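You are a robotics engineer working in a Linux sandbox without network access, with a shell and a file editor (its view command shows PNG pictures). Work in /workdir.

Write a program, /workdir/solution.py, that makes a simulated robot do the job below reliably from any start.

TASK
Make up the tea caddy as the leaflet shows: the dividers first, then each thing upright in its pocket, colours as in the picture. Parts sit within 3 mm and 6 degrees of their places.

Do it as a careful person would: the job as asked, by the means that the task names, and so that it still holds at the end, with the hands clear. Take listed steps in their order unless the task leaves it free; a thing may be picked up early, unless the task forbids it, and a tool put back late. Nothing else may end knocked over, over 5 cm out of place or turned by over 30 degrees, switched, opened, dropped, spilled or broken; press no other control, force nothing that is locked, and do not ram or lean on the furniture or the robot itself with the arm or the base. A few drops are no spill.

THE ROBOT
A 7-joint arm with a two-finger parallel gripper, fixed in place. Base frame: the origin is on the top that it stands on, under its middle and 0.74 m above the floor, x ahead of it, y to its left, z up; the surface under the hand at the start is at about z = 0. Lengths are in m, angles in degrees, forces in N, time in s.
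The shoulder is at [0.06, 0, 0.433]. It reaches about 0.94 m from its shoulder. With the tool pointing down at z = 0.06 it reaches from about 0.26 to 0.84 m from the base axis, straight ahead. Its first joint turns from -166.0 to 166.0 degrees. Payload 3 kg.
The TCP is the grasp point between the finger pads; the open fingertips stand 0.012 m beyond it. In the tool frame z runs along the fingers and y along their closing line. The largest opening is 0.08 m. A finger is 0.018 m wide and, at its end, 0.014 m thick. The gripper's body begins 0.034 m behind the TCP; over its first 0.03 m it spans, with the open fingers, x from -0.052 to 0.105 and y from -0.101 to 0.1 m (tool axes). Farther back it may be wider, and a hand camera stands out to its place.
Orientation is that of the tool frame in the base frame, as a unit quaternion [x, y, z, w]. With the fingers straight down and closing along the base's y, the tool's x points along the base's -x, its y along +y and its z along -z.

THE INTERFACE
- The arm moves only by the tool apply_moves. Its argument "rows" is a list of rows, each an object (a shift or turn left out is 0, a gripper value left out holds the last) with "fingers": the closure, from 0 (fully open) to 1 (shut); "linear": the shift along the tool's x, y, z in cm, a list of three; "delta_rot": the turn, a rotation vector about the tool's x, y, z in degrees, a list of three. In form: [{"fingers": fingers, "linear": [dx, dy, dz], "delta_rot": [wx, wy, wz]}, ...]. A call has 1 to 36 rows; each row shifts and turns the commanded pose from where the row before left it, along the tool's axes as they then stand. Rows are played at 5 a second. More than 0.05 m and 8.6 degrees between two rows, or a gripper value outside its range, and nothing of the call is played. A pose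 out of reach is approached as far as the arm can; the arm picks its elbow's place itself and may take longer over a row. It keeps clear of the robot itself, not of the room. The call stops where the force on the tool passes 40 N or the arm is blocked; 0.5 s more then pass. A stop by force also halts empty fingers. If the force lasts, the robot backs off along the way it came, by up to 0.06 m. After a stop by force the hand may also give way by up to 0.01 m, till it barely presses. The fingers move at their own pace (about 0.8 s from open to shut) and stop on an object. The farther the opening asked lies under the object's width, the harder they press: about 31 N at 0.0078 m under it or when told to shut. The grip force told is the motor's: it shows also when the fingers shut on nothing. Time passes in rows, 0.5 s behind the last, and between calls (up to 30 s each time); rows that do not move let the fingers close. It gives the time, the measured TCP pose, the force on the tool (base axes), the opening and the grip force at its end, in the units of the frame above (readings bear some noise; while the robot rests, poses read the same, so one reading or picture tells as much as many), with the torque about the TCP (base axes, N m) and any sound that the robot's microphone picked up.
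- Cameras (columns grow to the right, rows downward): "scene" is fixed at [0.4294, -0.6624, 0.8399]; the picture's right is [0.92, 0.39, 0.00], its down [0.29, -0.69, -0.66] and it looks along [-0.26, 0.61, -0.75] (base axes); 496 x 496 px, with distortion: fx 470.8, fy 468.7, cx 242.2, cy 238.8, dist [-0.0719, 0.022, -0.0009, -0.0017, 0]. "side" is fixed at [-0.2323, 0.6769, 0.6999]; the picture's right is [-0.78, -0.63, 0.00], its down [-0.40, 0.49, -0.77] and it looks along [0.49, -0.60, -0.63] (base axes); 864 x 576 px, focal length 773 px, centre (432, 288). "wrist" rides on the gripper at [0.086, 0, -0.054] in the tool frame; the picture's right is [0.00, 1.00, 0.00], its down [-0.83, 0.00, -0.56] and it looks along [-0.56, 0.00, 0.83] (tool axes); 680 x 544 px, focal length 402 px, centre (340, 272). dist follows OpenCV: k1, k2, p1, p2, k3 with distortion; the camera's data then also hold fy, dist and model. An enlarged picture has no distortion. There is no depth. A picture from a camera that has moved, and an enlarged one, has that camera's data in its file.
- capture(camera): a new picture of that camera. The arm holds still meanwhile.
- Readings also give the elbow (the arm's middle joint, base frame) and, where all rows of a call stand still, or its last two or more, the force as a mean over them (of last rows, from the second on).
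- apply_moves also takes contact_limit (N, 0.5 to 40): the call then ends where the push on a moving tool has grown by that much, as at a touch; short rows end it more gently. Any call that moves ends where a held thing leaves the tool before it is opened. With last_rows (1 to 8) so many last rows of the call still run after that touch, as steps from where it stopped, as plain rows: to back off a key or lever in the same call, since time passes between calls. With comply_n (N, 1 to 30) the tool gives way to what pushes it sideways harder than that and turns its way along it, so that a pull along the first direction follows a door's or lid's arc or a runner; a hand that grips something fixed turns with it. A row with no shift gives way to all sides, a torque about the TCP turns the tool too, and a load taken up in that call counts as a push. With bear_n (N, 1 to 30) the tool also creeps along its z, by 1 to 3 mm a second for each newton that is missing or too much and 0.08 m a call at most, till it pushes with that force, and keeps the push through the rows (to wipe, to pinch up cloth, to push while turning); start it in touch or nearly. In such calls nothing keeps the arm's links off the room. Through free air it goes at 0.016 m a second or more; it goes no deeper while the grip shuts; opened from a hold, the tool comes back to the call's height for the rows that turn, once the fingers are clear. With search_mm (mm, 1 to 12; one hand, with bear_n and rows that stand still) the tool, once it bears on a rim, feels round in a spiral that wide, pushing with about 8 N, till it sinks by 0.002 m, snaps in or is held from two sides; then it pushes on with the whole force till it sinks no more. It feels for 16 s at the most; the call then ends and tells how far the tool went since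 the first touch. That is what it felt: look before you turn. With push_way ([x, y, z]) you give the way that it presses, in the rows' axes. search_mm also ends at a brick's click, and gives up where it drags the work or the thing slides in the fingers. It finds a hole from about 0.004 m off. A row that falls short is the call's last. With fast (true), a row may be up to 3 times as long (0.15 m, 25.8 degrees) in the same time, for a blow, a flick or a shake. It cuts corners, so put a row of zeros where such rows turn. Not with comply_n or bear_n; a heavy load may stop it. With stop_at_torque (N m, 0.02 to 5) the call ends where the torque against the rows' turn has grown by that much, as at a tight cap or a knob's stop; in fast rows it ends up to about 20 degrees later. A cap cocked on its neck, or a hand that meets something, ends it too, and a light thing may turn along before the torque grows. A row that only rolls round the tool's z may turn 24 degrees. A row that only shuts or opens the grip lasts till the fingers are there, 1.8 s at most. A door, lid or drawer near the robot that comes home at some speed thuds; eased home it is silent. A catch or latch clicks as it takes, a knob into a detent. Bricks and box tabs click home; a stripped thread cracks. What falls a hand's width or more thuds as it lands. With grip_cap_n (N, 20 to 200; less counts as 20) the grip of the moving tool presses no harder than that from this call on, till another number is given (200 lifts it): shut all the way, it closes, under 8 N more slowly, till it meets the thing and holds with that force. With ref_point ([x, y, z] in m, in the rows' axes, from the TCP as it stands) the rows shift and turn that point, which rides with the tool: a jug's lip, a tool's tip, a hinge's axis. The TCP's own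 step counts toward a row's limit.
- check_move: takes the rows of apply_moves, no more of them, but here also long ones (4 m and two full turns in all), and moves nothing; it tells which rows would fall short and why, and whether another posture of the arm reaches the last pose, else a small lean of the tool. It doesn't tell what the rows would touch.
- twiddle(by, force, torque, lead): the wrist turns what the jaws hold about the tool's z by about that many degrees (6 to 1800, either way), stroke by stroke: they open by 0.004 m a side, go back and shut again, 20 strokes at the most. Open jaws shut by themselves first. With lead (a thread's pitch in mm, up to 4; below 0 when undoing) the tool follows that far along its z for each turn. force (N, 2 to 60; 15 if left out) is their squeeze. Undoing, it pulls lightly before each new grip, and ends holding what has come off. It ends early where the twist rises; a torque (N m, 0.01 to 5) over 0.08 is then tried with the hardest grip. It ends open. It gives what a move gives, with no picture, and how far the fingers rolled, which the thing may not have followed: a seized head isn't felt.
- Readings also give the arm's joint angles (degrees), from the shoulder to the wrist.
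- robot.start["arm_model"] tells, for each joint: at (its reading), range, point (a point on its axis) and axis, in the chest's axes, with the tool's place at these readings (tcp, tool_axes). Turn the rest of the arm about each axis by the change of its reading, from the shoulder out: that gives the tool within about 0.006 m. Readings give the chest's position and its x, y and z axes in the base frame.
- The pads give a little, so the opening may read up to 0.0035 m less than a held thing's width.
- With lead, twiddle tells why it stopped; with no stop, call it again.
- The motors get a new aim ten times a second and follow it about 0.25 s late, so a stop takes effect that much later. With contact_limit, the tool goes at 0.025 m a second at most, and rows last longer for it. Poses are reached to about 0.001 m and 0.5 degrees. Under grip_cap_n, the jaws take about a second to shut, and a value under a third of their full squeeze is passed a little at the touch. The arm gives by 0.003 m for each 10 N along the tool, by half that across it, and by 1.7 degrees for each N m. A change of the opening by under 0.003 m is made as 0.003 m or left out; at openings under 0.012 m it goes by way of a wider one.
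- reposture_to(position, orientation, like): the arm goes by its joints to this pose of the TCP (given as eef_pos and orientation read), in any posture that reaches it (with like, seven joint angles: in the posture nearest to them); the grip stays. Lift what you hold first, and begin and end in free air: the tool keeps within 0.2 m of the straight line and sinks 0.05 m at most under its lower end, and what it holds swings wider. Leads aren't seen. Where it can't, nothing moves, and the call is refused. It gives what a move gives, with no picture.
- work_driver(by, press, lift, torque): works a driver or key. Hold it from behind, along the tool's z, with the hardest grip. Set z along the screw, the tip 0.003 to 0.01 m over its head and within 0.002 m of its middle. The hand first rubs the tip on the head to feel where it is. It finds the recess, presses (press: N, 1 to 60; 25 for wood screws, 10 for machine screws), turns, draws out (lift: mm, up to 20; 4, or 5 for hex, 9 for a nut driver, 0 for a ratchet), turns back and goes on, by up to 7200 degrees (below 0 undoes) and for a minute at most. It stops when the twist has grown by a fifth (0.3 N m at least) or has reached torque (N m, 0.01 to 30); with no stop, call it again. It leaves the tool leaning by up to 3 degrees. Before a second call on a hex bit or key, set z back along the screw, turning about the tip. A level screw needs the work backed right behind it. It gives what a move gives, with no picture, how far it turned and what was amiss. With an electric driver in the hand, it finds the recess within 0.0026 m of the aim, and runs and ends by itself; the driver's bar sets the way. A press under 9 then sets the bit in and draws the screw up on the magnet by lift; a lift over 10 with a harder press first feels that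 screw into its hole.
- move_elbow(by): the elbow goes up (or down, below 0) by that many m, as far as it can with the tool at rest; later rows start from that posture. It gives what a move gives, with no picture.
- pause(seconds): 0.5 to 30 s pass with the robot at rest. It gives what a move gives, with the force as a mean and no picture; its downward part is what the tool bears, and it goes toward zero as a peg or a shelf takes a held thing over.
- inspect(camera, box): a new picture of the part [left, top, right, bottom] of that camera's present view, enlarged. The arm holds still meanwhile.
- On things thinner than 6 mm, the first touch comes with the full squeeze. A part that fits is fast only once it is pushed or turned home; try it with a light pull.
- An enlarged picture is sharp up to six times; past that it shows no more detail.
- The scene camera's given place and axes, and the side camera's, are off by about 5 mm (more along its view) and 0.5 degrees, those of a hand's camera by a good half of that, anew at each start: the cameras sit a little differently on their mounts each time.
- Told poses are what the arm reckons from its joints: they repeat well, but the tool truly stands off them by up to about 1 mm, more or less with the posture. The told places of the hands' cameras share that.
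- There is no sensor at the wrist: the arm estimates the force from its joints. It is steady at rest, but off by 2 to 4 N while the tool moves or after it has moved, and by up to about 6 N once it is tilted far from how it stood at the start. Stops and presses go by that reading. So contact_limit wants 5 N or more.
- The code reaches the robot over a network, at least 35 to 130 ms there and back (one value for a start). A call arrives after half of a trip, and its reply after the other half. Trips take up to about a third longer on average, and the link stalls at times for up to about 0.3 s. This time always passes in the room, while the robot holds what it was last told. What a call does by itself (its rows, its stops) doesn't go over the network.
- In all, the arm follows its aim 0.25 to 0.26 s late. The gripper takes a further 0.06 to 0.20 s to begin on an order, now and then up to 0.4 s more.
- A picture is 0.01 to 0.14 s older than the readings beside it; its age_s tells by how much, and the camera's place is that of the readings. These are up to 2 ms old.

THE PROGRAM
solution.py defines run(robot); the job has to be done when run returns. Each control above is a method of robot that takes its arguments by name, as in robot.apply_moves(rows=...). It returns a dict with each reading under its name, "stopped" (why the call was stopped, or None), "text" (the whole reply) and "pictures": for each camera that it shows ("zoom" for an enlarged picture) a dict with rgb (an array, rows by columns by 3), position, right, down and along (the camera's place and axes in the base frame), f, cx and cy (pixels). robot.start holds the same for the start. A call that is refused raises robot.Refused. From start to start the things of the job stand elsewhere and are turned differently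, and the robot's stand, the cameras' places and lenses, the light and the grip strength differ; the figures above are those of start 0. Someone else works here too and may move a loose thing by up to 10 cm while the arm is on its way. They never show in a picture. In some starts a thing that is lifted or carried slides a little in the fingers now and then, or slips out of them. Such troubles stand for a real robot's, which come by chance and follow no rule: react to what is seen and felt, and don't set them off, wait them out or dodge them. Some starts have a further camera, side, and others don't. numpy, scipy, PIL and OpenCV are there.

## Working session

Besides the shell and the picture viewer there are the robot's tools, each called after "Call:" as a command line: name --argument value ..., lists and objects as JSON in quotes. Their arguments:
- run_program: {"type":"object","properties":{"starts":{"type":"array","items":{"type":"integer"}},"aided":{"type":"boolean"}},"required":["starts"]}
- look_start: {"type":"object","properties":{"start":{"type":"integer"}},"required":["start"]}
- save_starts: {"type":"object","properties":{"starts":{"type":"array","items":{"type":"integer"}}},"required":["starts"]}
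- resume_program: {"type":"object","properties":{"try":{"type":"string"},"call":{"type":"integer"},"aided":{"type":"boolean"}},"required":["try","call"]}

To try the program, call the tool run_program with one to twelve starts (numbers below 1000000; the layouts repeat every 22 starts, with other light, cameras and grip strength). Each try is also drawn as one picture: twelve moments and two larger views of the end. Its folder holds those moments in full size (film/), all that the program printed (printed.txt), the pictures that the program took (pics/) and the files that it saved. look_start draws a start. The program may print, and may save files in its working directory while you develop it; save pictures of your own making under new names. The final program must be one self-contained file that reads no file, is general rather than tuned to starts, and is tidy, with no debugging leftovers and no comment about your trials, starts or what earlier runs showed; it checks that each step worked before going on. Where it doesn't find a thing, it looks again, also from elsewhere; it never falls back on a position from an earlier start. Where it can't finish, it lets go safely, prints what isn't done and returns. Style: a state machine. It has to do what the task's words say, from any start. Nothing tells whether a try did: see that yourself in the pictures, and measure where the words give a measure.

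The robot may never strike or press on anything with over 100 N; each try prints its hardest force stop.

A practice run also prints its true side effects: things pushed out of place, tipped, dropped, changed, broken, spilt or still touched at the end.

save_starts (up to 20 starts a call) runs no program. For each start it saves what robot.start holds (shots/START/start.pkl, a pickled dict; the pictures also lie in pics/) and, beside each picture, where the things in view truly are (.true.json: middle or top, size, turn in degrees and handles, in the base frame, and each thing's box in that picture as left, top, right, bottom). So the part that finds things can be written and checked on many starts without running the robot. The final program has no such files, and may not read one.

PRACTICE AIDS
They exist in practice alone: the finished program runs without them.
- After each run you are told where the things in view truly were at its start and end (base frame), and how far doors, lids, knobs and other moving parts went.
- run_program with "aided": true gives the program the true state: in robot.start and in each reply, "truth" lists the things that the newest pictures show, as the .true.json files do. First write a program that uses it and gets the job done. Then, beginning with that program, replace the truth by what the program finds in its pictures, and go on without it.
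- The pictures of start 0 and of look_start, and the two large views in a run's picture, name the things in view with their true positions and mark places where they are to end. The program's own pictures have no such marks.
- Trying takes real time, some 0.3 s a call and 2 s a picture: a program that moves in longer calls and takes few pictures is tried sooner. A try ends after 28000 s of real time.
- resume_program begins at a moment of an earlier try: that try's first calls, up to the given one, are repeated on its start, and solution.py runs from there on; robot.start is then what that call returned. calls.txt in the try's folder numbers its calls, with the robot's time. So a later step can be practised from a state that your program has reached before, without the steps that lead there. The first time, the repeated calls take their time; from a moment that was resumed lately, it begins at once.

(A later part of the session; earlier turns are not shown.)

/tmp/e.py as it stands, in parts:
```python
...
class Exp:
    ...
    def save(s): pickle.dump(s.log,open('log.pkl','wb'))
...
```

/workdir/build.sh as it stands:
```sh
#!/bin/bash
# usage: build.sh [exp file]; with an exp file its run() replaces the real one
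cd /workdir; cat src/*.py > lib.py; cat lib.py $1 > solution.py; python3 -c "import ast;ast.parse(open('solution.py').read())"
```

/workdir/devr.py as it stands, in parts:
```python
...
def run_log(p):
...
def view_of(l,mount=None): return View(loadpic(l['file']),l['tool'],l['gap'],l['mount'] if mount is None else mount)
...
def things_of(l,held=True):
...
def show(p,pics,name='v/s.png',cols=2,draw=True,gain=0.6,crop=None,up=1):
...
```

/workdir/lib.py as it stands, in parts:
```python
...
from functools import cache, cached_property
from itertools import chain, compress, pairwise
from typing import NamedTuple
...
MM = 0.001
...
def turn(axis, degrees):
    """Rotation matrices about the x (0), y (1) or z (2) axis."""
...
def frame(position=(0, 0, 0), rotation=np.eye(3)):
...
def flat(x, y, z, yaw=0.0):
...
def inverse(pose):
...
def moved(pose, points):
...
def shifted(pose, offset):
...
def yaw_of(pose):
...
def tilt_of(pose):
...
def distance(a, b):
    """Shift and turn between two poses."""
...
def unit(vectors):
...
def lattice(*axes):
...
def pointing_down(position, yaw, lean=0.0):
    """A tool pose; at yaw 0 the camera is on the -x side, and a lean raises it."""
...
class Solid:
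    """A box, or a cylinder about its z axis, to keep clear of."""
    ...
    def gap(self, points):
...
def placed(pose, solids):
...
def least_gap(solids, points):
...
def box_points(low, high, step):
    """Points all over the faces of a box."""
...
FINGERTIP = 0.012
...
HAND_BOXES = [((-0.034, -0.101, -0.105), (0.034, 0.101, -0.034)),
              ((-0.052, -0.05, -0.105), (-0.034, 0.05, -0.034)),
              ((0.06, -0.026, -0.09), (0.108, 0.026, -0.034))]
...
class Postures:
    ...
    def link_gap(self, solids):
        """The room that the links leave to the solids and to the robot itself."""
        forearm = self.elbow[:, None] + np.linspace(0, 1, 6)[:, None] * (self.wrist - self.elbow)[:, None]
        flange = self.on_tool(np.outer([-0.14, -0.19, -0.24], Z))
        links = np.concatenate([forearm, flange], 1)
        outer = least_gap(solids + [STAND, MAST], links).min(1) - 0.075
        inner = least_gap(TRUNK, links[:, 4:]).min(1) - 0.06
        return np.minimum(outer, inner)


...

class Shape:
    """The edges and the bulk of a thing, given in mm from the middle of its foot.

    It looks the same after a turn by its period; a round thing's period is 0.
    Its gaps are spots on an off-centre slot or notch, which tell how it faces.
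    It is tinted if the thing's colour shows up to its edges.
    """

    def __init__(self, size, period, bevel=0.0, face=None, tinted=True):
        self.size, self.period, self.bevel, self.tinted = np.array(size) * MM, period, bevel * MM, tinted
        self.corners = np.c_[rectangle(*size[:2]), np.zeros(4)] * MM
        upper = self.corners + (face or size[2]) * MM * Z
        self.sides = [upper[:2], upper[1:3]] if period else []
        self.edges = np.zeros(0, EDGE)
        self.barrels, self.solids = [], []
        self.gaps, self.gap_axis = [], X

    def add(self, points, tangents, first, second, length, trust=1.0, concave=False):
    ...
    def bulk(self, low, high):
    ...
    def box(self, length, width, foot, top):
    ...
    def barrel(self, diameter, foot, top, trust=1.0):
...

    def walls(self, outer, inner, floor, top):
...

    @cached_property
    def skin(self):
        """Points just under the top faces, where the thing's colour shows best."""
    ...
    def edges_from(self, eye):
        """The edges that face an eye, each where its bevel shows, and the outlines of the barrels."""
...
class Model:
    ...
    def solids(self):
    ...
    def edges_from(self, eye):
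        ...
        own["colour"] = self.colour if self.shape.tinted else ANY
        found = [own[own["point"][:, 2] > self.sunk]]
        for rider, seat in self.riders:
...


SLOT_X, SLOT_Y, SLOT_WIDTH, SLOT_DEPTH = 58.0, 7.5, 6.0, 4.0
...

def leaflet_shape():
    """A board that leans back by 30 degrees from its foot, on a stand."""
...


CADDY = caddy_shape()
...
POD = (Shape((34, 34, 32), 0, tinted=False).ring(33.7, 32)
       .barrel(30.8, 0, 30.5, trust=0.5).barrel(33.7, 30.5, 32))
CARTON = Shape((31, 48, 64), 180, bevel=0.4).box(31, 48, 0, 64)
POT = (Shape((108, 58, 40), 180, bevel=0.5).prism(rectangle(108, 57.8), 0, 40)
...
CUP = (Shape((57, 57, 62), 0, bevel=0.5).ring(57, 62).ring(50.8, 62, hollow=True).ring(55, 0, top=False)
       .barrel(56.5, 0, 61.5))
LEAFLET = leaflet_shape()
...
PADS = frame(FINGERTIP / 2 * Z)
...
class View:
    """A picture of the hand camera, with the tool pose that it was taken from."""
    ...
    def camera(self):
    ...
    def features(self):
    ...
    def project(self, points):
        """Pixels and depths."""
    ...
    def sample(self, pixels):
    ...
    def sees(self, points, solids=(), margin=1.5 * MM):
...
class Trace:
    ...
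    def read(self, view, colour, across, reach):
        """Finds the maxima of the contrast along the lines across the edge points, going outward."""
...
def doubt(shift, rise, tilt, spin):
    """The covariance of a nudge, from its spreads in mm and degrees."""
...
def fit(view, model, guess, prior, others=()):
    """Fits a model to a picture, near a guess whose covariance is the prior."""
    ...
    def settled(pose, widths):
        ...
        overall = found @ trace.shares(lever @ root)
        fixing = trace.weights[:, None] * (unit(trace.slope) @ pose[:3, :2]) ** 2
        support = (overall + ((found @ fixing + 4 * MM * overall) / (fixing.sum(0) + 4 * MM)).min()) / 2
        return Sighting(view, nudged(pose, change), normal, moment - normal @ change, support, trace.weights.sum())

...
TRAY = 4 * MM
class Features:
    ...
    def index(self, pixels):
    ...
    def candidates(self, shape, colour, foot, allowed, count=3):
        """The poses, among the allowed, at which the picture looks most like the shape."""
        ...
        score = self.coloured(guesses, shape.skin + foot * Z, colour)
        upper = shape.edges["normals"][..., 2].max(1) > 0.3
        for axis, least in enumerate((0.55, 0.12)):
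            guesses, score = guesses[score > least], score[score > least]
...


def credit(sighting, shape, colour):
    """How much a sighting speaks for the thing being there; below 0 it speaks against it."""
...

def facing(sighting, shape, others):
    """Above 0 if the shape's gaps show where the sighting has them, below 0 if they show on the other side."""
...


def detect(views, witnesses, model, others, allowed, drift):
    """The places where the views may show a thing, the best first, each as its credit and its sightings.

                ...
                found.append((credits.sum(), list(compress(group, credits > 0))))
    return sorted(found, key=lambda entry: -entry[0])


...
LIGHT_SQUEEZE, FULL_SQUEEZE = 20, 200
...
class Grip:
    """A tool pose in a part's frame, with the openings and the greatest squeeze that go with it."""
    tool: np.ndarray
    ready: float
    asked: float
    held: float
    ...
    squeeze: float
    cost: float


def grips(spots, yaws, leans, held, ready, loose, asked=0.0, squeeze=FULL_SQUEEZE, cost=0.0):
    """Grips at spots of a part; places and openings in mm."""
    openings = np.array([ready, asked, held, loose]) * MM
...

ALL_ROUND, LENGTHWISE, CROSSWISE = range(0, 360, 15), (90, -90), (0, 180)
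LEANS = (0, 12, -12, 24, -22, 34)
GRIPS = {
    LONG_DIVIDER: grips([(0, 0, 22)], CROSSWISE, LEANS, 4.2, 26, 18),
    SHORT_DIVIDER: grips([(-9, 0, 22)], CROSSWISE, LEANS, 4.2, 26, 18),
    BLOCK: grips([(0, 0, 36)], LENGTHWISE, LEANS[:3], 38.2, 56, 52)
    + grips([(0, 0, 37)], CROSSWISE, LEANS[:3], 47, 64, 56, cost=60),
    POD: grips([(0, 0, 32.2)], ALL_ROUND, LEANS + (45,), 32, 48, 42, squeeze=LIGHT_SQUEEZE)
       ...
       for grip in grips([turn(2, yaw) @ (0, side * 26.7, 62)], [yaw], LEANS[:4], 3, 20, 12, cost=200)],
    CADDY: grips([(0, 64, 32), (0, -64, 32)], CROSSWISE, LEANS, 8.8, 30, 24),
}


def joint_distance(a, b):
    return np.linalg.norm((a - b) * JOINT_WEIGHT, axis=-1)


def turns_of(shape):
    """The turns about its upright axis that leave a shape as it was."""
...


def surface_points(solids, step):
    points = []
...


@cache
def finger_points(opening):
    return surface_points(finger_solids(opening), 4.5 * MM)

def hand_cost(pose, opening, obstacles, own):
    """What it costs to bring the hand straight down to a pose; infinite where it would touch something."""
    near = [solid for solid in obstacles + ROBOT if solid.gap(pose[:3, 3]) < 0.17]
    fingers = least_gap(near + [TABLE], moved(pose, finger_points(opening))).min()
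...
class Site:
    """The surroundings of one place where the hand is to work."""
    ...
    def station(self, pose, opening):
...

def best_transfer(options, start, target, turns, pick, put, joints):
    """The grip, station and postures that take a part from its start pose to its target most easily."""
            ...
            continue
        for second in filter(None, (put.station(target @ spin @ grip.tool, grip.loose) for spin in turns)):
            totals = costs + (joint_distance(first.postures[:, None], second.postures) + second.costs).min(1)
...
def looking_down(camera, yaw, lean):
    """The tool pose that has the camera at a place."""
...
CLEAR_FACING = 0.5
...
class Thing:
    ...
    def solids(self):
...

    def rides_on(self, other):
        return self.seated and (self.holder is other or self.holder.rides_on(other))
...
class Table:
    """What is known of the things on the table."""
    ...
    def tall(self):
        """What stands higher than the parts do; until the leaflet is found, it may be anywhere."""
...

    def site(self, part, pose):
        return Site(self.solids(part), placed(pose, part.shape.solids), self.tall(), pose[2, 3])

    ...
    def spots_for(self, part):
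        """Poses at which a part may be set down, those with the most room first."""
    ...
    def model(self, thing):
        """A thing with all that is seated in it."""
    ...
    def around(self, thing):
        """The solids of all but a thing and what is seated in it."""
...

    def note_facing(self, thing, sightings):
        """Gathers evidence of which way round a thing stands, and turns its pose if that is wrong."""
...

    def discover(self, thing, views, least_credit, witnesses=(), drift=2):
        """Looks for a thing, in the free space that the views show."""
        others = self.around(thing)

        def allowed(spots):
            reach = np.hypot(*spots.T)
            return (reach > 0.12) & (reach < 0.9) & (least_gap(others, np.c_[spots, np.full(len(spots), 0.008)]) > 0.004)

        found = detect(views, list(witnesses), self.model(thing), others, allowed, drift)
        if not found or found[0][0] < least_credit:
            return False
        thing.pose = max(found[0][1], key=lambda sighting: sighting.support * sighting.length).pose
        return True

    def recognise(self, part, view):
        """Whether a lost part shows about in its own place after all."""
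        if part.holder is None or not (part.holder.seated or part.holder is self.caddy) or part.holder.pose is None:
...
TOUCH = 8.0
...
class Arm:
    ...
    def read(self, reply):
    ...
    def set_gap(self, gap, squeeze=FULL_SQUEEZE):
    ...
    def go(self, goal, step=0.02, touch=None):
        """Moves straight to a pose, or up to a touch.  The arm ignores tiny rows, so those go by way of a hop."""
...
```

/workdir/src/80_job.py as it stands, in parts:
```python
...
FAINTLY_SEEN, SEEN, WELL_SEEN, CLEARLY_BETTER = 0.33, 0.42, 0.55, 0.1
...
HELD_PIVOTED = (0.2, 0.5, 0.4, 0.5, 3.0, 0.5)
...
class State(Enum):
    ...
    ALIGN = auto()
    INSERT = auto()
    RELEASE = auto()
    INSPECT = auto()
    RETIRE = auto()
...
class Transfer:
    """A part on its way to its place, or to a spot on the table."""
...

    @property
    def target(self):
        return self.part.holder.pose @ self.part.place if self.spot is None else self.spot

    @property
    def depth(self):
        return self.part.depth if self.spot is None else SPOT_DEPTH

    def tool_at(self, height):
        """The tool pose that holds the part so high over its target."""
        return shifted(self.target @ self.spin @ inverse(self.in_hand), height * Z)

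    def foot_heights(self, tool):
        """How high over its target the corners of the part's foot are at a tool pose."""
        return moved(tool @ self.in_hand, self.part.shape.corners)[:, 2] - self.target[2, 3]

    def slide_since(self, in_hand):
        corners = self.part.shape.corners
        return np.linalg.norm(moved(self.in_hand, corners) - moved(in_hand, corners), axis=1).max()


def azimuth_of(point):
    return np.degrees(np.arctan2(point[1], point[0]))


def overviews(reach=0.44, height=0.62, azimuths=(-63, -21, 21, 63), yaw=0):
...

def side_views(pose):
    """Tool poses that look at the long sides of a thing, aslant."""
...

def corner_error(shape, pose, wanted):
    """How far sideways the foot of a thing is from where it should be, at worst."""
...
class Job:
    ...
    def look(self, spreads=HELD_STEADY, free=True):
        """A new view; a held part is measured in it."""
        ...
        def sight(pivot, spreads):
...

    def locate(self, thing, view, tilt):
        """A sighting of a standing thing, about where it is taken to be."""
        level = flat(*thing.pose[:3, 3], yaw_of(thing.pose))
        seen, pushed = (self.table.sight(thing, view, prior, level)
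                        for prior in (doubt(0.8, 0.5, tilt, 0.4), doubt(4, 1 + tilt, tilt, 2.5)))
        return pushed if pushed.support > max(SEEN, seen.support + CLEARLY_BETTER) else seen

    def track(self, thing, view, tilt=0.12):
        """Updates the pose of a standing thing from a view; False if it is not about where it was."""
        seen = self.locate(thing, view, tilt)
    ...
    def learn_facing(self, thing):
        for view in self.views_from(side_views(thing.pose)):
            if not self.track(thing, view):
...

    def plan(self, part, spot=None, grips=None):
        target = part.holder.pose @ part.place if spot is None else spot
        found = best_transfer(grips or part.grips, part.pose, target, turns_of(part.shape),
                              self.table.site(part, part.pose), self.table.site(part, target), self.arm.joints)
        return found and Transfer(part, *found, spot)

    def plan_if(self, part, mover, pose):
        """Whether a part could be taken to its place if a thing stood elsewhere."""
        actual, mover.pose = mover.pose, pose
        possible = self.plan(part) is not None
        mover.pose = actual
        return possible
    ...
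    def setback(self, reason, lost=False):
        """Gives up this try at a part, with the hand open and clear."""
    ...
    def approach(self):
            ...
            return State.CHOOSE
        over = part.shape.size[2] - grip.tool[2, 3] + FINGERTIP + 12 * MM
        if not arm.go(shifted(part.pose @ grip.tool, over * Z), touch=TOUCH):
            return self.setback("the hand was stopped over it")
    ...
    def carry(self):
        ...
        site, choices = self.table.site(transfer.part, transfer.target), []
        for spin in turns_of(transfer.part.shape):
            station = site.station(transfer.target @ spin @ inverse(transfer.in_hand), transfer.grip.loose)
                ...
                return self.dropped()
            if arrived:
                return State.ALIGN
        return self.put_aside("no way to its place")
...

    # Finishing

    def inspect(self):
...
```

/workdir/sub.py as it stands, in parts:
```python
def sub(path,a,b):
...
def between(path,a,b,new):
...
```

```bash
cd /workdir && sed -n 1,59p src/10_kin*; cat devv.py | head -60; cat sub.py; cat runs/028_start113/calls.txt | sed -n 400,414p | cut -c1-200
```

```text
# -------------------------------------------------------------- kinematics

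SHOULDER = np.array([0.06, 0.0, 0.433])
UPPER_ARM = np.array([0.0825, 0.0, 0.316])
FOREARM = np.array([-0.0825, 0.0, 0.384])
WRIST_TO_TCP = np.array([-0.088, 0.0, 0.207])
JOINT_RANGE = np.array([[-164, 164], [-99, 99], [-164, 164], [6, 174],
                        [-164, 164], [-33, 179], [-209, 119]], float)
CAMERA_AT = np.array([0.086, 0.0, -0.054])
CAMERA_LEAN = 34.0
FINGERTIP = 0.012
FINGER_WIDTH = 0.018
FINGER_THICKNESS = 0.014
WIDEST = 0.08

HAND_BOXES = [((-0.034, -0.101, -0.105), (0.034, 0.101, -0.034)),
              ((-0.052, -0.05, -0.105), (-0.034, 0.05, -0.034)),
              ((0.06, -0.026, -0.09), (0.108, 0.026, -0.034))]
HAND_BODY = np.vstack([box_points(low, high, 0.014) for low, high in HAND_BOXES])
HAND_OUTLINE = np.vstack([box_points(low, high, 0.04) for low, high in HAND_BOXES]
                         + [lattice([-0.009, 0.009], [-0.054, -0.025, 0, 0.025, 0.054], [FINGERTIP])])
STAND = Solid(flat(-0.02, 0.043, 0.075), (0.172, 0.175, 0.027))
TRUNK = [Solid(flat(0.02, 0.0, 0.17), (0.115, 0.095, 0.07)),
         Solid(flat(0.06, 0.0, 0.3), (0.075, 0.075, 0.2), round=True),
         Solid(flat(0.06, 0.0, 0.433), (0.125, 0.125, 0.065), round=True)]
MAST = Solid(flat(-0.14, 0.16, 0.8), (0.045, 0.045, 0.7), round=True)


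class Postures:
    """Where the arm's parts are at each row of joint angles."""

    def __init__(self, joints):
        q = self.joints = np.atleast_2d(np.asarray(joints, float))
        frames, rotation = [], np.eye(3)
        for index in range(7):
            rotation = rotation @ turn(1 if index % 2 else 2, q[:, index])
            frames.append(rotation)
        self.frames = frames
        self.elbow = SHOULDER + frames[2] @ UPPER_ARM
        self.wrist = self.elbow + frames[3] @ FOREARM
        self.tcp = self.wrist + frames[5] @ WRIST_TO_TCP
        self.rotation = frames[6]

    def pose(self, row=0):
        return frame(self.tcp[row], self.rotation[row])

    def on_tool(self, points):
        return self.tcp[:, None] + points @ self.rotation.transpose(0, 2, 1)

    def jacobian(self):
        axes = np.stack([f[:, :, 1 if i % 2 else 2] for i, f in enumerate(self.frames)], 1)
        shoulder = np.broadcast_to(SHOULDER, self.tcp.shape)
        pivots = np.stack([shoulder] * 3 + [self.elbow, self.wrist, self.wrist, self.tcp], 1)
        return np.concatenate([np.cross(axes, self.tcp[:, None] - pivots), axes], 2).transpose(0, 2, 1)

    def slack(self):
        """How many degrees each posture is from the end of a joint's range."""
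        return np.minimum(self.joints - JOINT_RANGE[:, 0], JOINT_RANGE[:, 1] - self.joints).min(1)

from dev import *
import dev
from lib import *
np.set_printoptions(precision=2,suppress=True,linewidth=170)
SH={'tea caddy':CADDY,'long divider':LONG_DIVIDER,'short divider':SHORT_DIVIDER,'pod block':BLOCK,'sugar pot':POT,'sugar pot lid':LID,'tea cup':CUP}
def shape_of(n): return POD if 'coffee' in n else CARTON if 'carton' in n else SH.get(n)
def colour_of(n):
    for k,c in (('breakfast',RED),('red',RED),('camomile',YELLOW),('yellow',YELLOW),('mint',GREEN),('green',GREEN),('jasmine',BLUE),('blue',BLUE),('gold',GOLD),('purple',PURPLE),('teal',TEAL),('divider',BAMBOO),('lid',BAMBOO),('caddy',BROWN),('block',BROWN),('tub',TEAL),('leaflet',ANY)):
        if k in n: return c
    return WHITE
def true_things(T):
    return [[t['name'],shape_of(t['name']),flat(*t['centre'][:2],t['foot_top_z'][0],t['yaw'])] for t in T if shape_of(t['name']) is not None]
def mkview(l,src='cam',mount=MOUNT):
    r,p=l[1],l[2]
    T=frame(r['eef_pos'],Rotation.from_quat(r['orientation']).as_matrix())
    if src=='cam': T=frame(p['position'],Rotation.from_matrix(np.column_stack([p['right'],p['down'],p['along']])).as_matrix())@inverse(MOUNT)
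    return View(p,T,r['finger_gap'],mount)
def overlay(v,things,gain=0.6,up=1):
    im=(255*(v.image/255)**gain).astype(np.uint8); im=cv2.resize(im,None,fx=up,fy=up,interpolation=cv2.INTER_CUBIC)
    for i,(n,s,P) in enumerate(things):
        oth=[x for j,(_,s2,P2) in enumerate(things) if j!=i for x in placed(P2,s2.solids)]
        t=Trace(v,Model(s,colour_of(n)),P,oth,0.002)
        if t.count>=8:
            for (u,w),c,o in zip(t.pixels,t.match(np.zeros(t.count),1)[1],t.edges['outline']): cv2.circle(im,(int(((u+.5)*up-.5)*16),int(((w+.5)*up-.5)*16)),20 if o else 13,((0,255,0) if o else (0,255,255)) if c>0.3 else (255,0,0) if o else (255,0,255),-1,cv2.LINE_AA,4)
    return im

U=np.array([1000]*3+[57.3]*3)
def load_run(p):
    L=pickle.load(open(p+'/log.pkl','rb')); th={}
    for l in L:
        for t in l[3] or []: th[(t['name'],tuple(t['centre']))]=t
    return L,true_things(th.values())
def others_of(things,i): return [x for j,(_,s2,P2) in enumerate(things) if j!=i for x in placed(P2,s2.solids)]
def calib(L,things,src,rounds=2,mount=MOUNT):
    things=[list(t) for t in things]
    for k in range(rounds):
        views=[mkview(l,src,mount) for l in L]; S=[]
        for i,(n,s,P) in enumerate(things):
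            o=others_of(things,i)
            g=[fit(v,s,colour_of(n),P,doubt(3.5,2,0.4,1.5) if k==0 else doubt(1,1,0.2,0.4),o) for v in views]
            S.append([x for x in g if x.support>0.35 and x.length>0.06])
        mount,P=adjust(mount,S,[t[2] for t in things],[doubt(5,0.7,0.1,2)]*len(things))
        for t,p in zip(things,P): t[2]=p
    return mount,things,S
def sub(path,a,b):
    s=open(path).read(); assert a in s,(path,a); assert s.count(a)==1,('many',path,a); open(path,'w').write(s.replace(a,b,1))
def between(path,a,b,new):
    s=open(path).read(); i=s.index(a); j=s.index(b,i); open(path,'w').write(s[:i]+new+s[j:])
400 561.3 s apply_moves
401 561.4 s capture
402 561.5 s capture
403 563.4 s apply_moves
404 565.0 s apply_moves
405 567.2 s reposture_to
406 569.4 s reposture_to
407 570.4 s apply_moves
408 570.5 s capture
409 572.8 s reposture_to
410 574.7 s reposture_to
411 575.7 s apply_moves
412 575.9 s capture
413 578.4 s reposture_to
414 580.6 s reposture_to
```

```bash
cd /workdir && python3 - <<EOF
from devr import *
show('runs/028_start113',[144,145,146,147],draw=False,gain=0.8)
EOF
```

```text
(no output)
```

View /workdir/v/s.png

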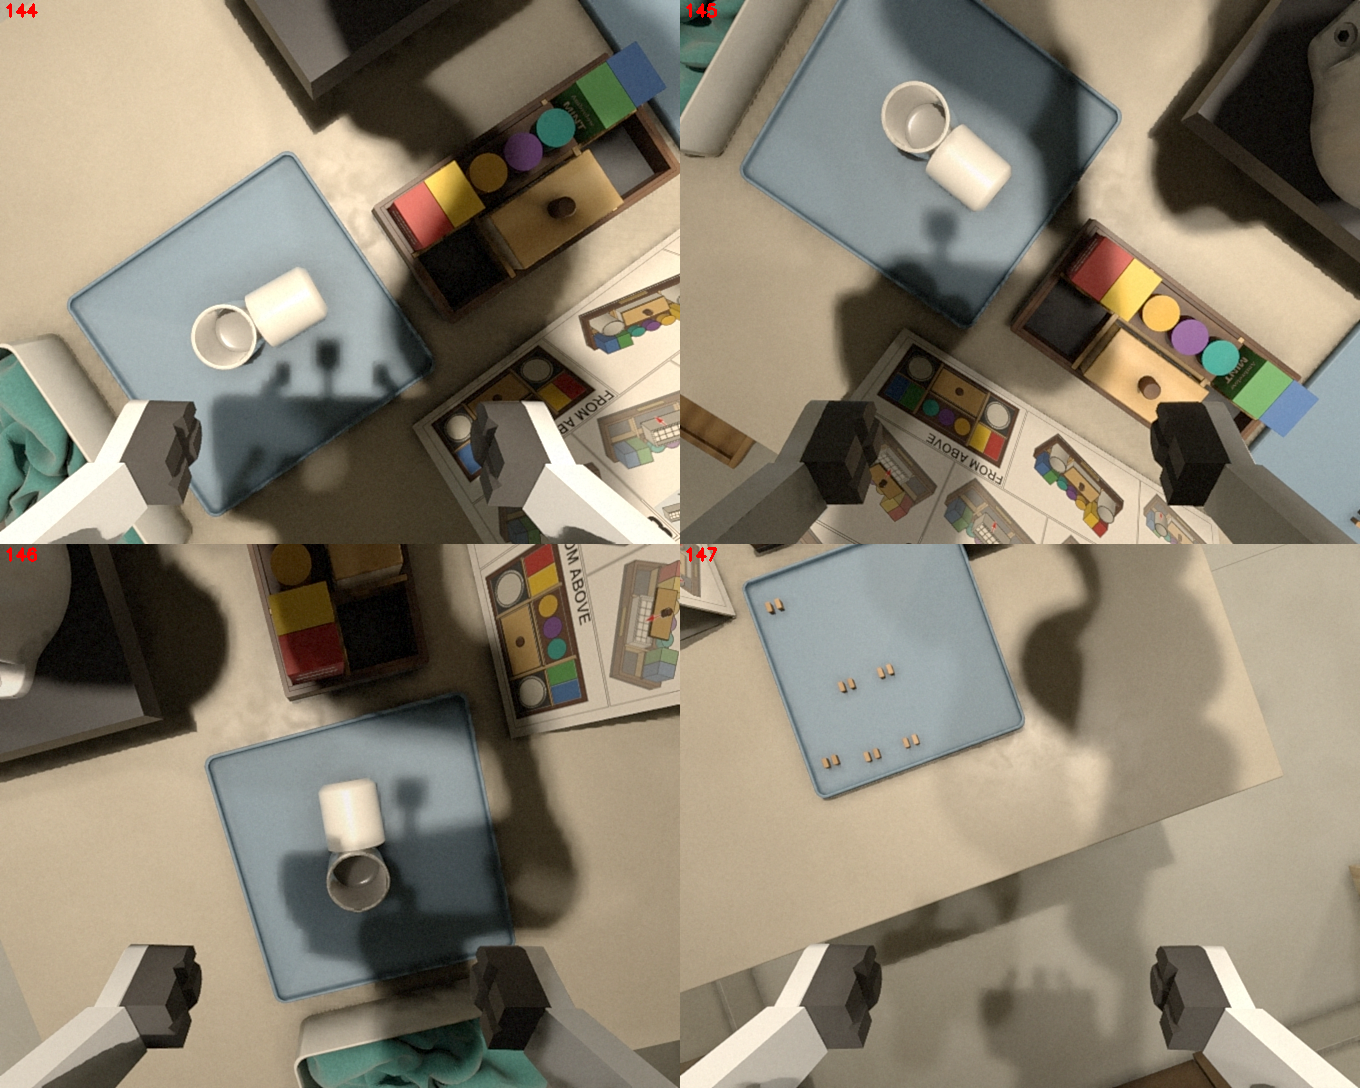

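```bash
cd /workdir && grep -H -A1 "left the tool" runs/*/printed.txt | cut -c1-230; python3 - <<EOF
from devr import *
# rectify carton faces from approach views
ims=[]
for run in ['runs/028_start113','runs/028_start114']:
    L=run_log(run); T=Table()
    for name in ['red carton','yellow carton','green carton','blue carton']:
        best={}
        for k,l in L.items():
            P=l['poses'].get(name)
            if P is None or (l['in_hand'] is not None and l['part']==name) or P[2,3]>0.007 or l['part']!=name and k<20: continue
            cam=(l['tool']@l['mount'])[:3,3]
            for yaw in (0,90,180,270):
                F=P@flat(0,0,0,yaw); d,w=(0.0155,0.024) if yaw%180==0 else (0.024,0.0155)
                c=moved(F,(d,0,0.032)); s=unit(cam-c)@F[:3,0]/np.linalg.norm(cam-c)
                if s>best.get(yaw%180,(0,))[0]:
                    g=lattice([d],np.arange(-w,w,0.0003),np.arange(0.064,0,-0.0003)); v=View(dict(rgb=np.zeros((544,680,3),np.uint8),f=402,cx=340,cy=272),l['tool'],l['gap'],l['mount'])
                    oth=[x for n,s_,Q in things_of(l) if n!=name for x in placed(Q,s_.solids)]
                    if v.sees(moved(F,g[::37]),oth).mean()>0.97: best[yaw%180]=(s,k,F,d,w)
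        for a in (0,90):
            if a not in best: continue
            s,k,F,d,w=best[a]; v=view_of(L[k]); ys,zs=np.arange(-w,w,0.0003),np.arange(0.064,0,-0.0003)
            px=v.project(moved(F,lattice([d],ys,zs)))[0].reshape(len(ys),len(zs),2).transpose(1,0,2)
            im=v.sample(px); ims.append(np.pad((255*(im/im.max())**0.7).astype(np.uint8),((0,0),(0,4),(0,0))))
from PIL import Image
h=len(ims)//2; rows=[np.hstack(ims[:h]),np.hstack(ims[h:])]; W=max(r.shape[1] for r in rows)
Image.fromarray(np.vstack([np.pad(r,((0,4),(0,W-r.shape[1]),(0,0))) for r in rows])).save('v/s.png')
EOF
```

```text
runs/021_start13/printed.txt:   #503 apply_moves stopped: stopped in row 4: the held thing left the tool; the commanded pose is now the measured one z=0.1393 F=[-0.6, 0.7, 0.7] gap=0.0000
runs/021_start13/printed.txt-right cup: it did not come up
--
runs/024_start21/printed.txt:ask 32.5 t 279.0 gap 0.0319 force 38.9 [0.4, -0.7, -1.4] [-0.0505, -0.2204, 0.0325] stopped in row 2: the held thing left the tool; the commanded pose is now the measured one
runs/024_start21/printed.txt-  open t 280.2 gap 0.0418 force 0.0 [0.5, -0.9, -1.3] [-0.0505, -0.2204, 0.0325] None
--
runs/026_start20/printed.txt:   #155 apply_moves stopped: stopped in row 4: the held thing left the tool; the commanded pose is now the measured one z=0.1050 F=[1.0, 0.5, -0.1] gap=0.0000
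runs/026_start20/printed.txt-pod block: it did not come up
--
runs/027_start111/printed.txt:   #395 reposture_to stopped: the held thing left the tool; the commanded pose is now the measured one z=0.1462 F=[-1.3, -0.2, 1.3] gap=0.0000
runs/027_start111/printed.txt-lid: it slipped out of the fingers
--
runs/027_start113/printed.txt:   #361 apply_moves stopped: stopped in row 5: the held thing left the tool; the commanded pose is now the measured one z=0.1503 F=[-0.3, -2.3, 0.9] gap=0.0449
runs/027_start113/printed.txt-blue carton: it did not come up
--
runs/028_start113/printed.txt:   #409 apply_moves stopped: stopped in row 5: the held thing left the tool; the commanded pose is now the measured one z=0.1584 F=[0.9, -2.5, -0.7] gap=0.0030
runs/028_start113/printed.txt-left cup: it did not come up
```

View /workdir/v/s.png

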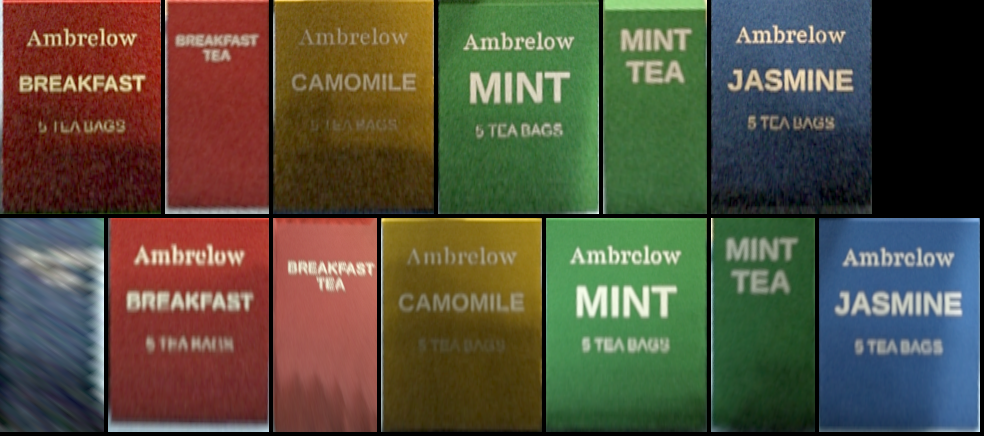

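```bash
cd /workdir && python3 - <<'EOF'
from sub import *
H,K,S,V,D,P,T,J=['src/'+n+'.py' for n in '00_head 10_kin 20_shapes 30_vision 40_detect 50_plan 60_parts 80_job'.split()]
# --- geometry: surface_points moves up
s=open(P).read(); i=s.index('def surface_points'); j=s.index('@cache\ndef finger_points'); sp=s[i:j]; open(P,'w').write(s[:i]+s[j:])
open(H,'a').write(sp)
sub(K,'''HAND_BODY = np.vstack([box_points(low, high, 0.014) for low, high in HAND_BOXES])
''','''FLANGE = Solid(frame(-0.155 * Z), (0.047, 0.047, 0.045), round=True)
HAND_BODY = np.vstack([box_points(low, high, 0.014) for low, high in HAND_BOXES] + [surface_points([FLANGE], 0.025)])
''')
sub(K,'''        """The room that the links leave to the solids and to the robot itself."""''','''        """The room that the links leave to the solids, to the robot itself and to the parts on the table."""''')
sub(K,'''        return np.minimum(outer, inner)''','''        return np.min([outer, inner, self.wrist[:, 2] - LOWEST_WRIST], 0)''')
sub(K,'''WIDEST = 0.08
''','''WIDEST = 0.08
LOWEST_WRIST = 0.125
''')
# --- shapes
sub(S,'''class Shape:
    """The edges and the bulk of a thing, given in mm from the middle of its foot.

    It looks the same after a turn by its period; a round thing's period is 0.
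    Its gaps are spots on an off-centre slot or notch, which tell how it faces.
''','''def placed_edges(pose, edges):
    edges["point"] = moved(pose, edges["point"])
    edges["tangent"], edges["normals"] = edges["tangent"] @ pose[:3, :3].T, edges["normals"] @ pose[:3, :3].T
    return edges


class Shape:
    """The edges and the bulk of a thing, given in mm from the middle of its foot.

    It looks the same after a turn by its period; a round thing's period is 0.
    Its gaps are spots on an off-centre slot or notch, which tell how it faces;
    its prints are rows of spots on lettering, which tell which end is its top.
''')
sub(S,'''        self.gaps, self.gap_axis = [], X
''','''        self.gaps, self.gap_axis, self.prints = [], X, []
        self.stances = [(self, frame())]
''')
sub(S,'''    @cached_property
    def skin(self):''','''    def heights(self, pose):
        """How high the corners of a box around it are, at a pose."""
        return moved(pose, np.vstack([self.corners, self.corners + self.size * Z]))[:, 2]

    def rested(self, rotation):
        """The pose in which it is so turned and touches a level surface, with its middle over the origin."""
        middle = rotation @ (self.size * Z / 2)
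        return frame((-middle[0], -middle[1], -self.heights(frame(rotation=rotation)).min()), rotation)

    def may_lie(self, tilt, spin=0):
        """Adds a stance that it may fall into, with a shape that shows how it then looks from above."""
        stance = self.rested(turn(1, tilt) @ turn(2, spin))
        size = np.abs(stance[:3, :3]) @ self.size / MM
        outline = Shape(size, self.period if tilt == 180 else 180, face=size[2] if self.period else size[2] / 2)
        edges = placed_edges(stance, self.edges_from(moved(inverse(stance), Z)))
        outline.edges = edges[edges["point"][:, 2] > 0.45 * outline.size[2]]
        self.stances.append((outline.bulk(size * (-0.45, -0.45, 0), size * (0.45, 0.45, 1)), stance))
        return self

    @property
    def flip(self):
        """The turn after which it looks nearly as before: round about if it has gaps, else end over end."""
        return flat(0, 0, 0, 180) if self.gaps else frame(self.size * Z, turn(1, 180))

    @cached_property
    def skin(self):''')
between(S,'''        found = [own[own["point"][:, 2] > self.sunk]]''','''

SLOT_X,''','''        return np.concatenate([own[own["point"][:, 2] > self.sunk]] + [
            placed_edges(seat, rider.edges_from(moved(inverse(seat), eye))) for rider, seat in self.riders])
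''')
sub(S,'''def leaflet_shape():''','''def carton_shape():
    shape = Shape((31, 48, 64), 180, bevel=0.4).box(31, 48, 0, 64).may_lie(90).may_lie(90, 90)
    for yaw, out, across in ((0, 15.5, 16), (90, 24, 10), (180, 15.5, 16), (270, 24, 10)):
        rows = lattice([out], np.arange(-across, across + 1), range(48, 56)).reshape(-1, 8, 3)
        shape.prints.append(moved(flat(0, 0, 0, yaw), rows * MM))
    return shape


def leaflet_shape():''')
sub(S,'''CARTON = Shape((31, 48, 64), 180, bevel=0.4).box(31, 48, 0, 64)''','''CARTON = carton_shape()''')
sub(S,'''.barrel(30.8, 0, 30.5, trust=0.5).barrel(33.7, 30.5, 32))''','''.barrel(30.8, 0, 30.5, trust=0.5).barrel(33.7, 30.5, 32).may_lie(90))''')
sub(S,'''.barrel(56.5, 0, 61.5))''','''.barrel(56.5, 0, 61.5).may_lie(90).may_lie(180))''')
# --- vision
sub(V,'''        fixing = trace.weights[:, None] * (unit(trace.slope) @ pose[:3, :2]) ** 2
''','''        level_axes = np.delete(pose[:3, :3], np.abs(pose[2, :3]).argmax(), 1)
        fixing = trace.weights[:, None] * (unit(trace.slope) @ level_axes) ** 2
''')
sub(D,'''        upper = shape.edges["normals"][..., 2].max(1) > 0.3
''','''        upper = (shape.edges["normals"][..., 2].max(1) > 0.3) | shape.edges["outline"]
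''')
sub(D,'''def facing(sighting, shape, others):''','''def facing_by_gaps(sighting, shape, others):''')
between(D,'def detect(','    return sorted(found','''def facing_by_prints(sighting, shape, others):
    """Above 0 if the shape's lettering shows where the sighting has it, below 0 if it shows at the other end."""
    view, total = sighting.view, 0.0
    for rows in shape.prints:
        spots = moved(sighting.pose, [rows, rows * (1, 1, -1) + shape.size * Z])
        outward = sighting.pose[:3, :3] @ unit(rows.mean((0, 1)) * (1, 1, 0))
        if outward @ unit(view.camera[:3, 3] - spots.mean((0, 1, 2))) > 0.35 and view.sees(spots.reshape(-1, 3), others).all():
            colours = np.array([view.sample(pixels) for pixels in view.project(spots)[0]])
            paleness = (colours.min(3) + 8) / (colours.max(3) + 8)
            here, opposite = (paleness - np.median(paleness, 2, keepdims=True)).std((1, 2))
            total += (here - opposite) / (here + opposite + 0.01)
    return total


def detect(views, witnesses, model, outline, stance, others, allowed, drift):
    """The places where the views may show a thing in a stance, each as its credit and its sightings.

    The witnesses are further views that only confirm.  The drift is how many mm they all may disagree by.
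    """
    found, shape, colour = [], model.shape, model.colour
    tilt = 0.2 if outline is shape else 1.5
    for view in views:
        for spot in view.features.candidates(outline, colour, TRAY / 2, allowed):
            if any(distance(spot @ stance, group[0].pose)[0] < (drift + 3) * MM for _, group in found):
                continue
            first = fit(view, model, spot @ stance, doubt(2, 2, tilt, 2), others)
            if credit(first, shape, colour) > 0 and allowed((first.pose @ inverse(stance))[None, :2, 3])[0]:
                group = [first] + [fit(other, model, first.pose, doubt(drift, 2, tilt, 1), others)
                                   for other in views + witnesses if other is not view]
                credits = np.array([credit(sighting, shape, colour) for sighting in group])
                found.append((credits.sum(), list(compress(group, credits > 0))))
''')
sub(D,'''    return sorted(found, key=lambda entry: -entry[0])''','''    return found''')
# --- planning
sub(P,'''    """A tool pose in a part's frame, with the openings and the greatest squeeze that go with it."""''',
'''    """A tool pose in a part's frame, with the openings and the greatest squeeze that go with it.

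    From a righting grip the part is let go in a tipped pose, out of which it falls back onto the next face.
    """''')
sub(P,'''    cost: float


def grips''','''    cost: float
    tipped: np.ndarray = None


def grips''')
sub(P,'''ALL_ROUND, LENGTHWISE, CROSSWISE =''','''def righting_grips(shape, yaws, *openings, **options):
    """Grips that turn a part by a quarter: from its side onto its foot, or from its top onto its side."""
    found = []
    for grip, yaw, lean, (start, share) in product(grips([(0, 0, 0)], [0], [0], *openings, **options), yaws,
                                                   RIGHTING_LEANS, ((0, 0.65), (90, 0.3))):
        side, depth = np.sign(lean), shape.size[int(yaw % 180 == 90)]
        tilt = start + np.degrees(np.arctan2(depth, shape.size[2])) / 2
        tool = pointing_down(share * shape.size * Z, yaw, lean + side * start) @ inverse(PADS)
        found.append(replace(grip, tool=tool, tipped=shape.rested(turn(1, -side * tilt) @ turn(2, -yaw))))
    return found


ALL_ROUND, LENGTHWISE, CROSSWISE =''')
sub(P,'''LEANS = (0, 12, -12, 24, -22, 34)
''','''LEANS = (0, 12, -12, 24, -22, 34)
RIGHTING_LEANS = (84, 78, 72, 66, -42, -48, -54)
''')
sub(P,'''    CADDY: grips([(0, 64, 32), (0, -64, 32)], CROSSWISE, LEANS, 8.8, 30, 24),
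}
''','''    CADDY: grips([(0, 64, 32), (0, -64, 32)], CROSSWISE, LEANS, 8.8, 30, 24),
}
RIGHTING_GRIPS = {
    POD: righting_grips(POD, range(0, 360, 30), 30, 46, 46, squeeze=LIGHT_SQUEEZE),
    CARTON: righting_grips(CARTON, CROSSWISE, 47, 64, 64, asked=45) + righting_grips(CARTON, LENGTHWISE, 30, 46, 46, asked=28),
    CUP: righting_grips(CUP, range(0, 360, 30), 55.5, 74, 74),
}
''')
between(P,'def turns_of','@cache','''def turns_of(shape, grip):
    """The poses, in the frame of its target, in which a part may be let go from a grip."""
    if grip.tipped is not None:
        return [flat(0, 0, 0, yaw) @ grip.tipped for yaw in range(0, 360, 30)]
    return [flat(0, 0, 0, yaw) for yaw in (range(0, 360, shape.period) if shape.period else ALL_ROUND)]


''')
sub(P,'solid.gap(pose[:3, 3]) < 0.17]','solid.gap(pose[:3, 3]) < 0.22]')
sub(P,'def best_transfer(options, start, target, turns, pick, put, joints):','def best_transfer(shape, options, start, target, pick, put, joints):')
sub(P,'''        for second in filter(None, (put.station(target @ spin @ grip.tool, grip.loose) for spin in turns)):''',
'''        for second in filter(None, (put.station(target @ spin @ grip.tool, grip.loose) for spin in turns_of(shape, grip))):''')
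sub(H,'from itertools import chain, compress, pairwise','from itertools import chain, compress, pairwise, product')
# --- things
between(T,'''    @property
    def facing_known''','''    def rides_on''','''    @property
    def fallen(self):
        return tilt_of(self.pose) > 45

    @property
    def facing_known(self):
        """Whether it is clear which way round it stands, or after a fall which end is its top."""
        in_doubt = self.shape.gaps or self.fallen or (self.shape.prints and self.last_seen is not None)
        return not in_doubt or self.facing >= CLEAR_FACING

    @property
    def grips(self):
        """Its grips as it lies, made dearer by each like one that has gone wrong."""
        def failures(grip):
            return sum(shift < 6 * MM and angle < 20 for shift, angle in
                       (distance(grip.tool, bad.tool) for bad in self.bad_grips))

        def rights(grip):
            tool = self.pose @ grip.tool
            return abs(tool[2, 1]) < 0.25 and tilt_of(tool) > 125 and tilt_of(grip.tipped) < tilt_of(self.pose) - 45

        options = filter(rights, RIGHTING_GRIPS[self.shape]) if self.fallen else GRIPS[self.shape]
        return [replace(grip, cost=grip.cost + 400 * failures(grip)) for grip in options]

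''')
sub(T,'''    def site(self, part, pose):
        return Site(self.solids(part), placed(pose, part.shape.solids), self.tall(), pose[2, 3])''',
'''    def site(self, part, target=None):
        """The surroundings of a part, or of a target for it."""
        own, pose = (part.solids, part.pose) if target is None else ([], target)
        return Site(self.solids(part), own, self.tall(), part.shape.heights(pose).min())''')
between(T,'    def note_facing','    def discover','''    def facing(self, thing, sighting):
        """Above 0 if a sighting shows the thing the way round that it is taken to be, below 0 if flipped."""
        if thing.shape.gaps or thing.shape.prints:
            return (facing_by_gaps if thing.shape.gaps else facing_by_prints)(sighting, thing.shape, self.solids(thing))
        flipped = self.sight(thing, sighting.view, doubt(1.5, 1.5, 2, 2), sighting.pose @ thing.shape.flip)
        return 2 * (sighting.support - flipped.support)

    def note_facing(self, thing, sightings):
        """Gathers evidence of which way round a thing is, and flips its pose if that is wrong."""
        thing.facing += sum(self.facing(thing, sighting) for sighting in sightings)
        if thing.facing < 0:
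            thing.pose, thing.facing = thing.pose @ thing.shape.flip, -thing.facing

''')
between(T,'    def discover','    def recognise','''    def discover(self, thing, views, least_credit, witnesses=(), drift=2):
        """Looks for a thing in the free space that the views show; one that has been lost may have fallen over."""
        others, stances = self.around(thing), thing.shape.stances[:1 if thing.last_seen is None else None]

        def allowed(spots):
            reach = np.hypot(*spots.T)
            return (reach > 0.12) & (reach < 0.9) & (least_gap(others, np.c_[spots, np.full(len(spots), 0.008)]) > 0.004)

        found = [entry for outline, stance in stances
                 for entry in detect(views, list(witnesses), self.model(thing), outline, stance, others, allowed, drift)]
        best_credit, sightings = max(found, key=lambda entry: entry[0], default=(0, []))
        if best_credit >= least_credit:
            thing.pose = max(sightings, key=lambda sighting: sighting.support * sighting.length).pose
        return best_credit >= least_credit

''')
# --- job
sub(J,'''    INSERT = auto()
''','''    INSERT = auto()
    STAND_UP = auto()
''')
between(J,'def side_views','def corner_error','''def side_views(thing):
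    """Tool poses that look aslant at the long sides of a thing, or at its ends if it lies on its side."""
    middle = moved(thing.pose, thing.shape.size * Z / 2) * (1, 1, 0)
    way = azimuth_of(thing.pose[:3, 2 if abs(thing.pose[2, 2]) < 0.5 else 1])
    return [looking_down(middle + turn(2, yaw) @ (-back, 0, height), yaw, lean)
            for back, height, lean in ((0.15, 0.24, 5), (0.09, 0.3, 22), (0.2, 0.32, 8)) for yaw in (way, way - 180)]


''')
between(J,'    def locate','    def track','''    def locate(self, thing, view, tilt):
        """A sighting of a resting thing, about where it is taken to be."""
        guess, tilt = (thing.pose, 1.5) if thing.fallen else (flat(*thing.pose[:3, 3], yaw_of(thing.pose)), tilt)
        seen, pushed = (self.table.sight(thing, view, prior, guess)
                        for prior in (doubt(0.8, 0.5, tilt, 0.4), doubt(4, 1 + tilt, tilt, 2.5)))
        return pushed if pushed.support > max(SEEN, seen.support + CLEARLY_BETTER) else seen

''')
sub(J,'Updates the pose of a standing thing','Updates the pose of a resting thing')
sub(J,'side_views(thing.pose)','side_views(thing)')
between(J,'    def plan(self','    def plan_if','''    def plan(self, part, spot=None, grips=None):
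        """Plans to take a part to a spot or else to its place; a fallen one goes to a spot first."""
        table = self.table
        if part.fallen and spot is None:
            return next(filter(None, (self.plan(part, spot) for spot in table.spots_for(part)[:6])), None)
        target = part.holder.pose @ part.place if spot is None else spot
        found = best_transfer(part.shape, grips or part.grips, part.pose, target,
                              table.site(part), table.site(part, target), self.arm.joints)
        return found and Transfer(part, *found, spot)

''')
sub(J,'''        over = part.shape.size[2] - grip.tool[2, 3] + FINGERTIP + 12 * MM
        if not arm.go(shifted(part.pose @ grip.tool, over * Z), touch=TOUCH):''','''        tool = part.pose @ grip.tool
        over = part.shape.heights(part.pose).max() - tool[2, 3] + FINGERTIP + 12 * MM
        if not arm.go(shifted(tool, over * Z), touch=TOUCH):''')
sub(J,'for spin in turns_of(transfer.part.shape):','for spin in turns_of(transfer.part.shape, transfer.grip):')
sub(J,'''            if arrived:
                return State.ALIGN''','''            if arrived:
                return State.ALIGN if transfer.grip.tipped is None else State.STAND_UP''')
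sub(J,'''    # Finishing
''','''    def stand_up(self):
        """Sets a fallen part down on an edge and lets it rock onto its face; it is then looked for anew."""
        arm, transfer, part = self.arm, self.transfer, self.transfer.part
        self.look(HELD_PIVOTED)
        drop = min(part.shape.heights(part.pose).min() - transfer.spot[2, 3], arm.aim[2, 3] - transfer.station.pose[2, 3] + 3 * MM)
        arm.go(shifted(arm.aim, -drop * Z), touch=TOUCH)
        arm.set_gap(transfer.grip.loose)
        arm.go(arm.aim @ frame(-0.03 * Z), 0.01)
        part.pose = transfer.spot
        return self.setback("turned back by a quarter", lost=True)

    # Finishing
''')
EOF
grep -n "facing" src/80_job.py; ./build.sh; python3 -c "import lib; print({len(v) for v in lib.RIGHTING_GRIPS.values()})"
```

```text
183:    def learn_facing(self, thing):
187:            self.table.note_facing(thing, [self.table.sight(thing, view, doubt(0.5, 0.5, 0.1, 0.3))])
188:            if thing.facing_known:
209:                table.note_facing(thing, [table.sight(thing, view, doubt(1, 1, 0.2, 0.4)) for view in views])
236:                table.note_facing(thing, [table.sight(thing, view, doubt(1, 1, 0.2, 0.4)) for view in views])
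239:        return State.CARRY if table.caddy.pose is not None and table.caddy.facing_known else self.put_aside("no caddy")
256:                if not part.facing_known and self.transfer is None:
257:                    self.learn_facing(part)
{168, 56}
```

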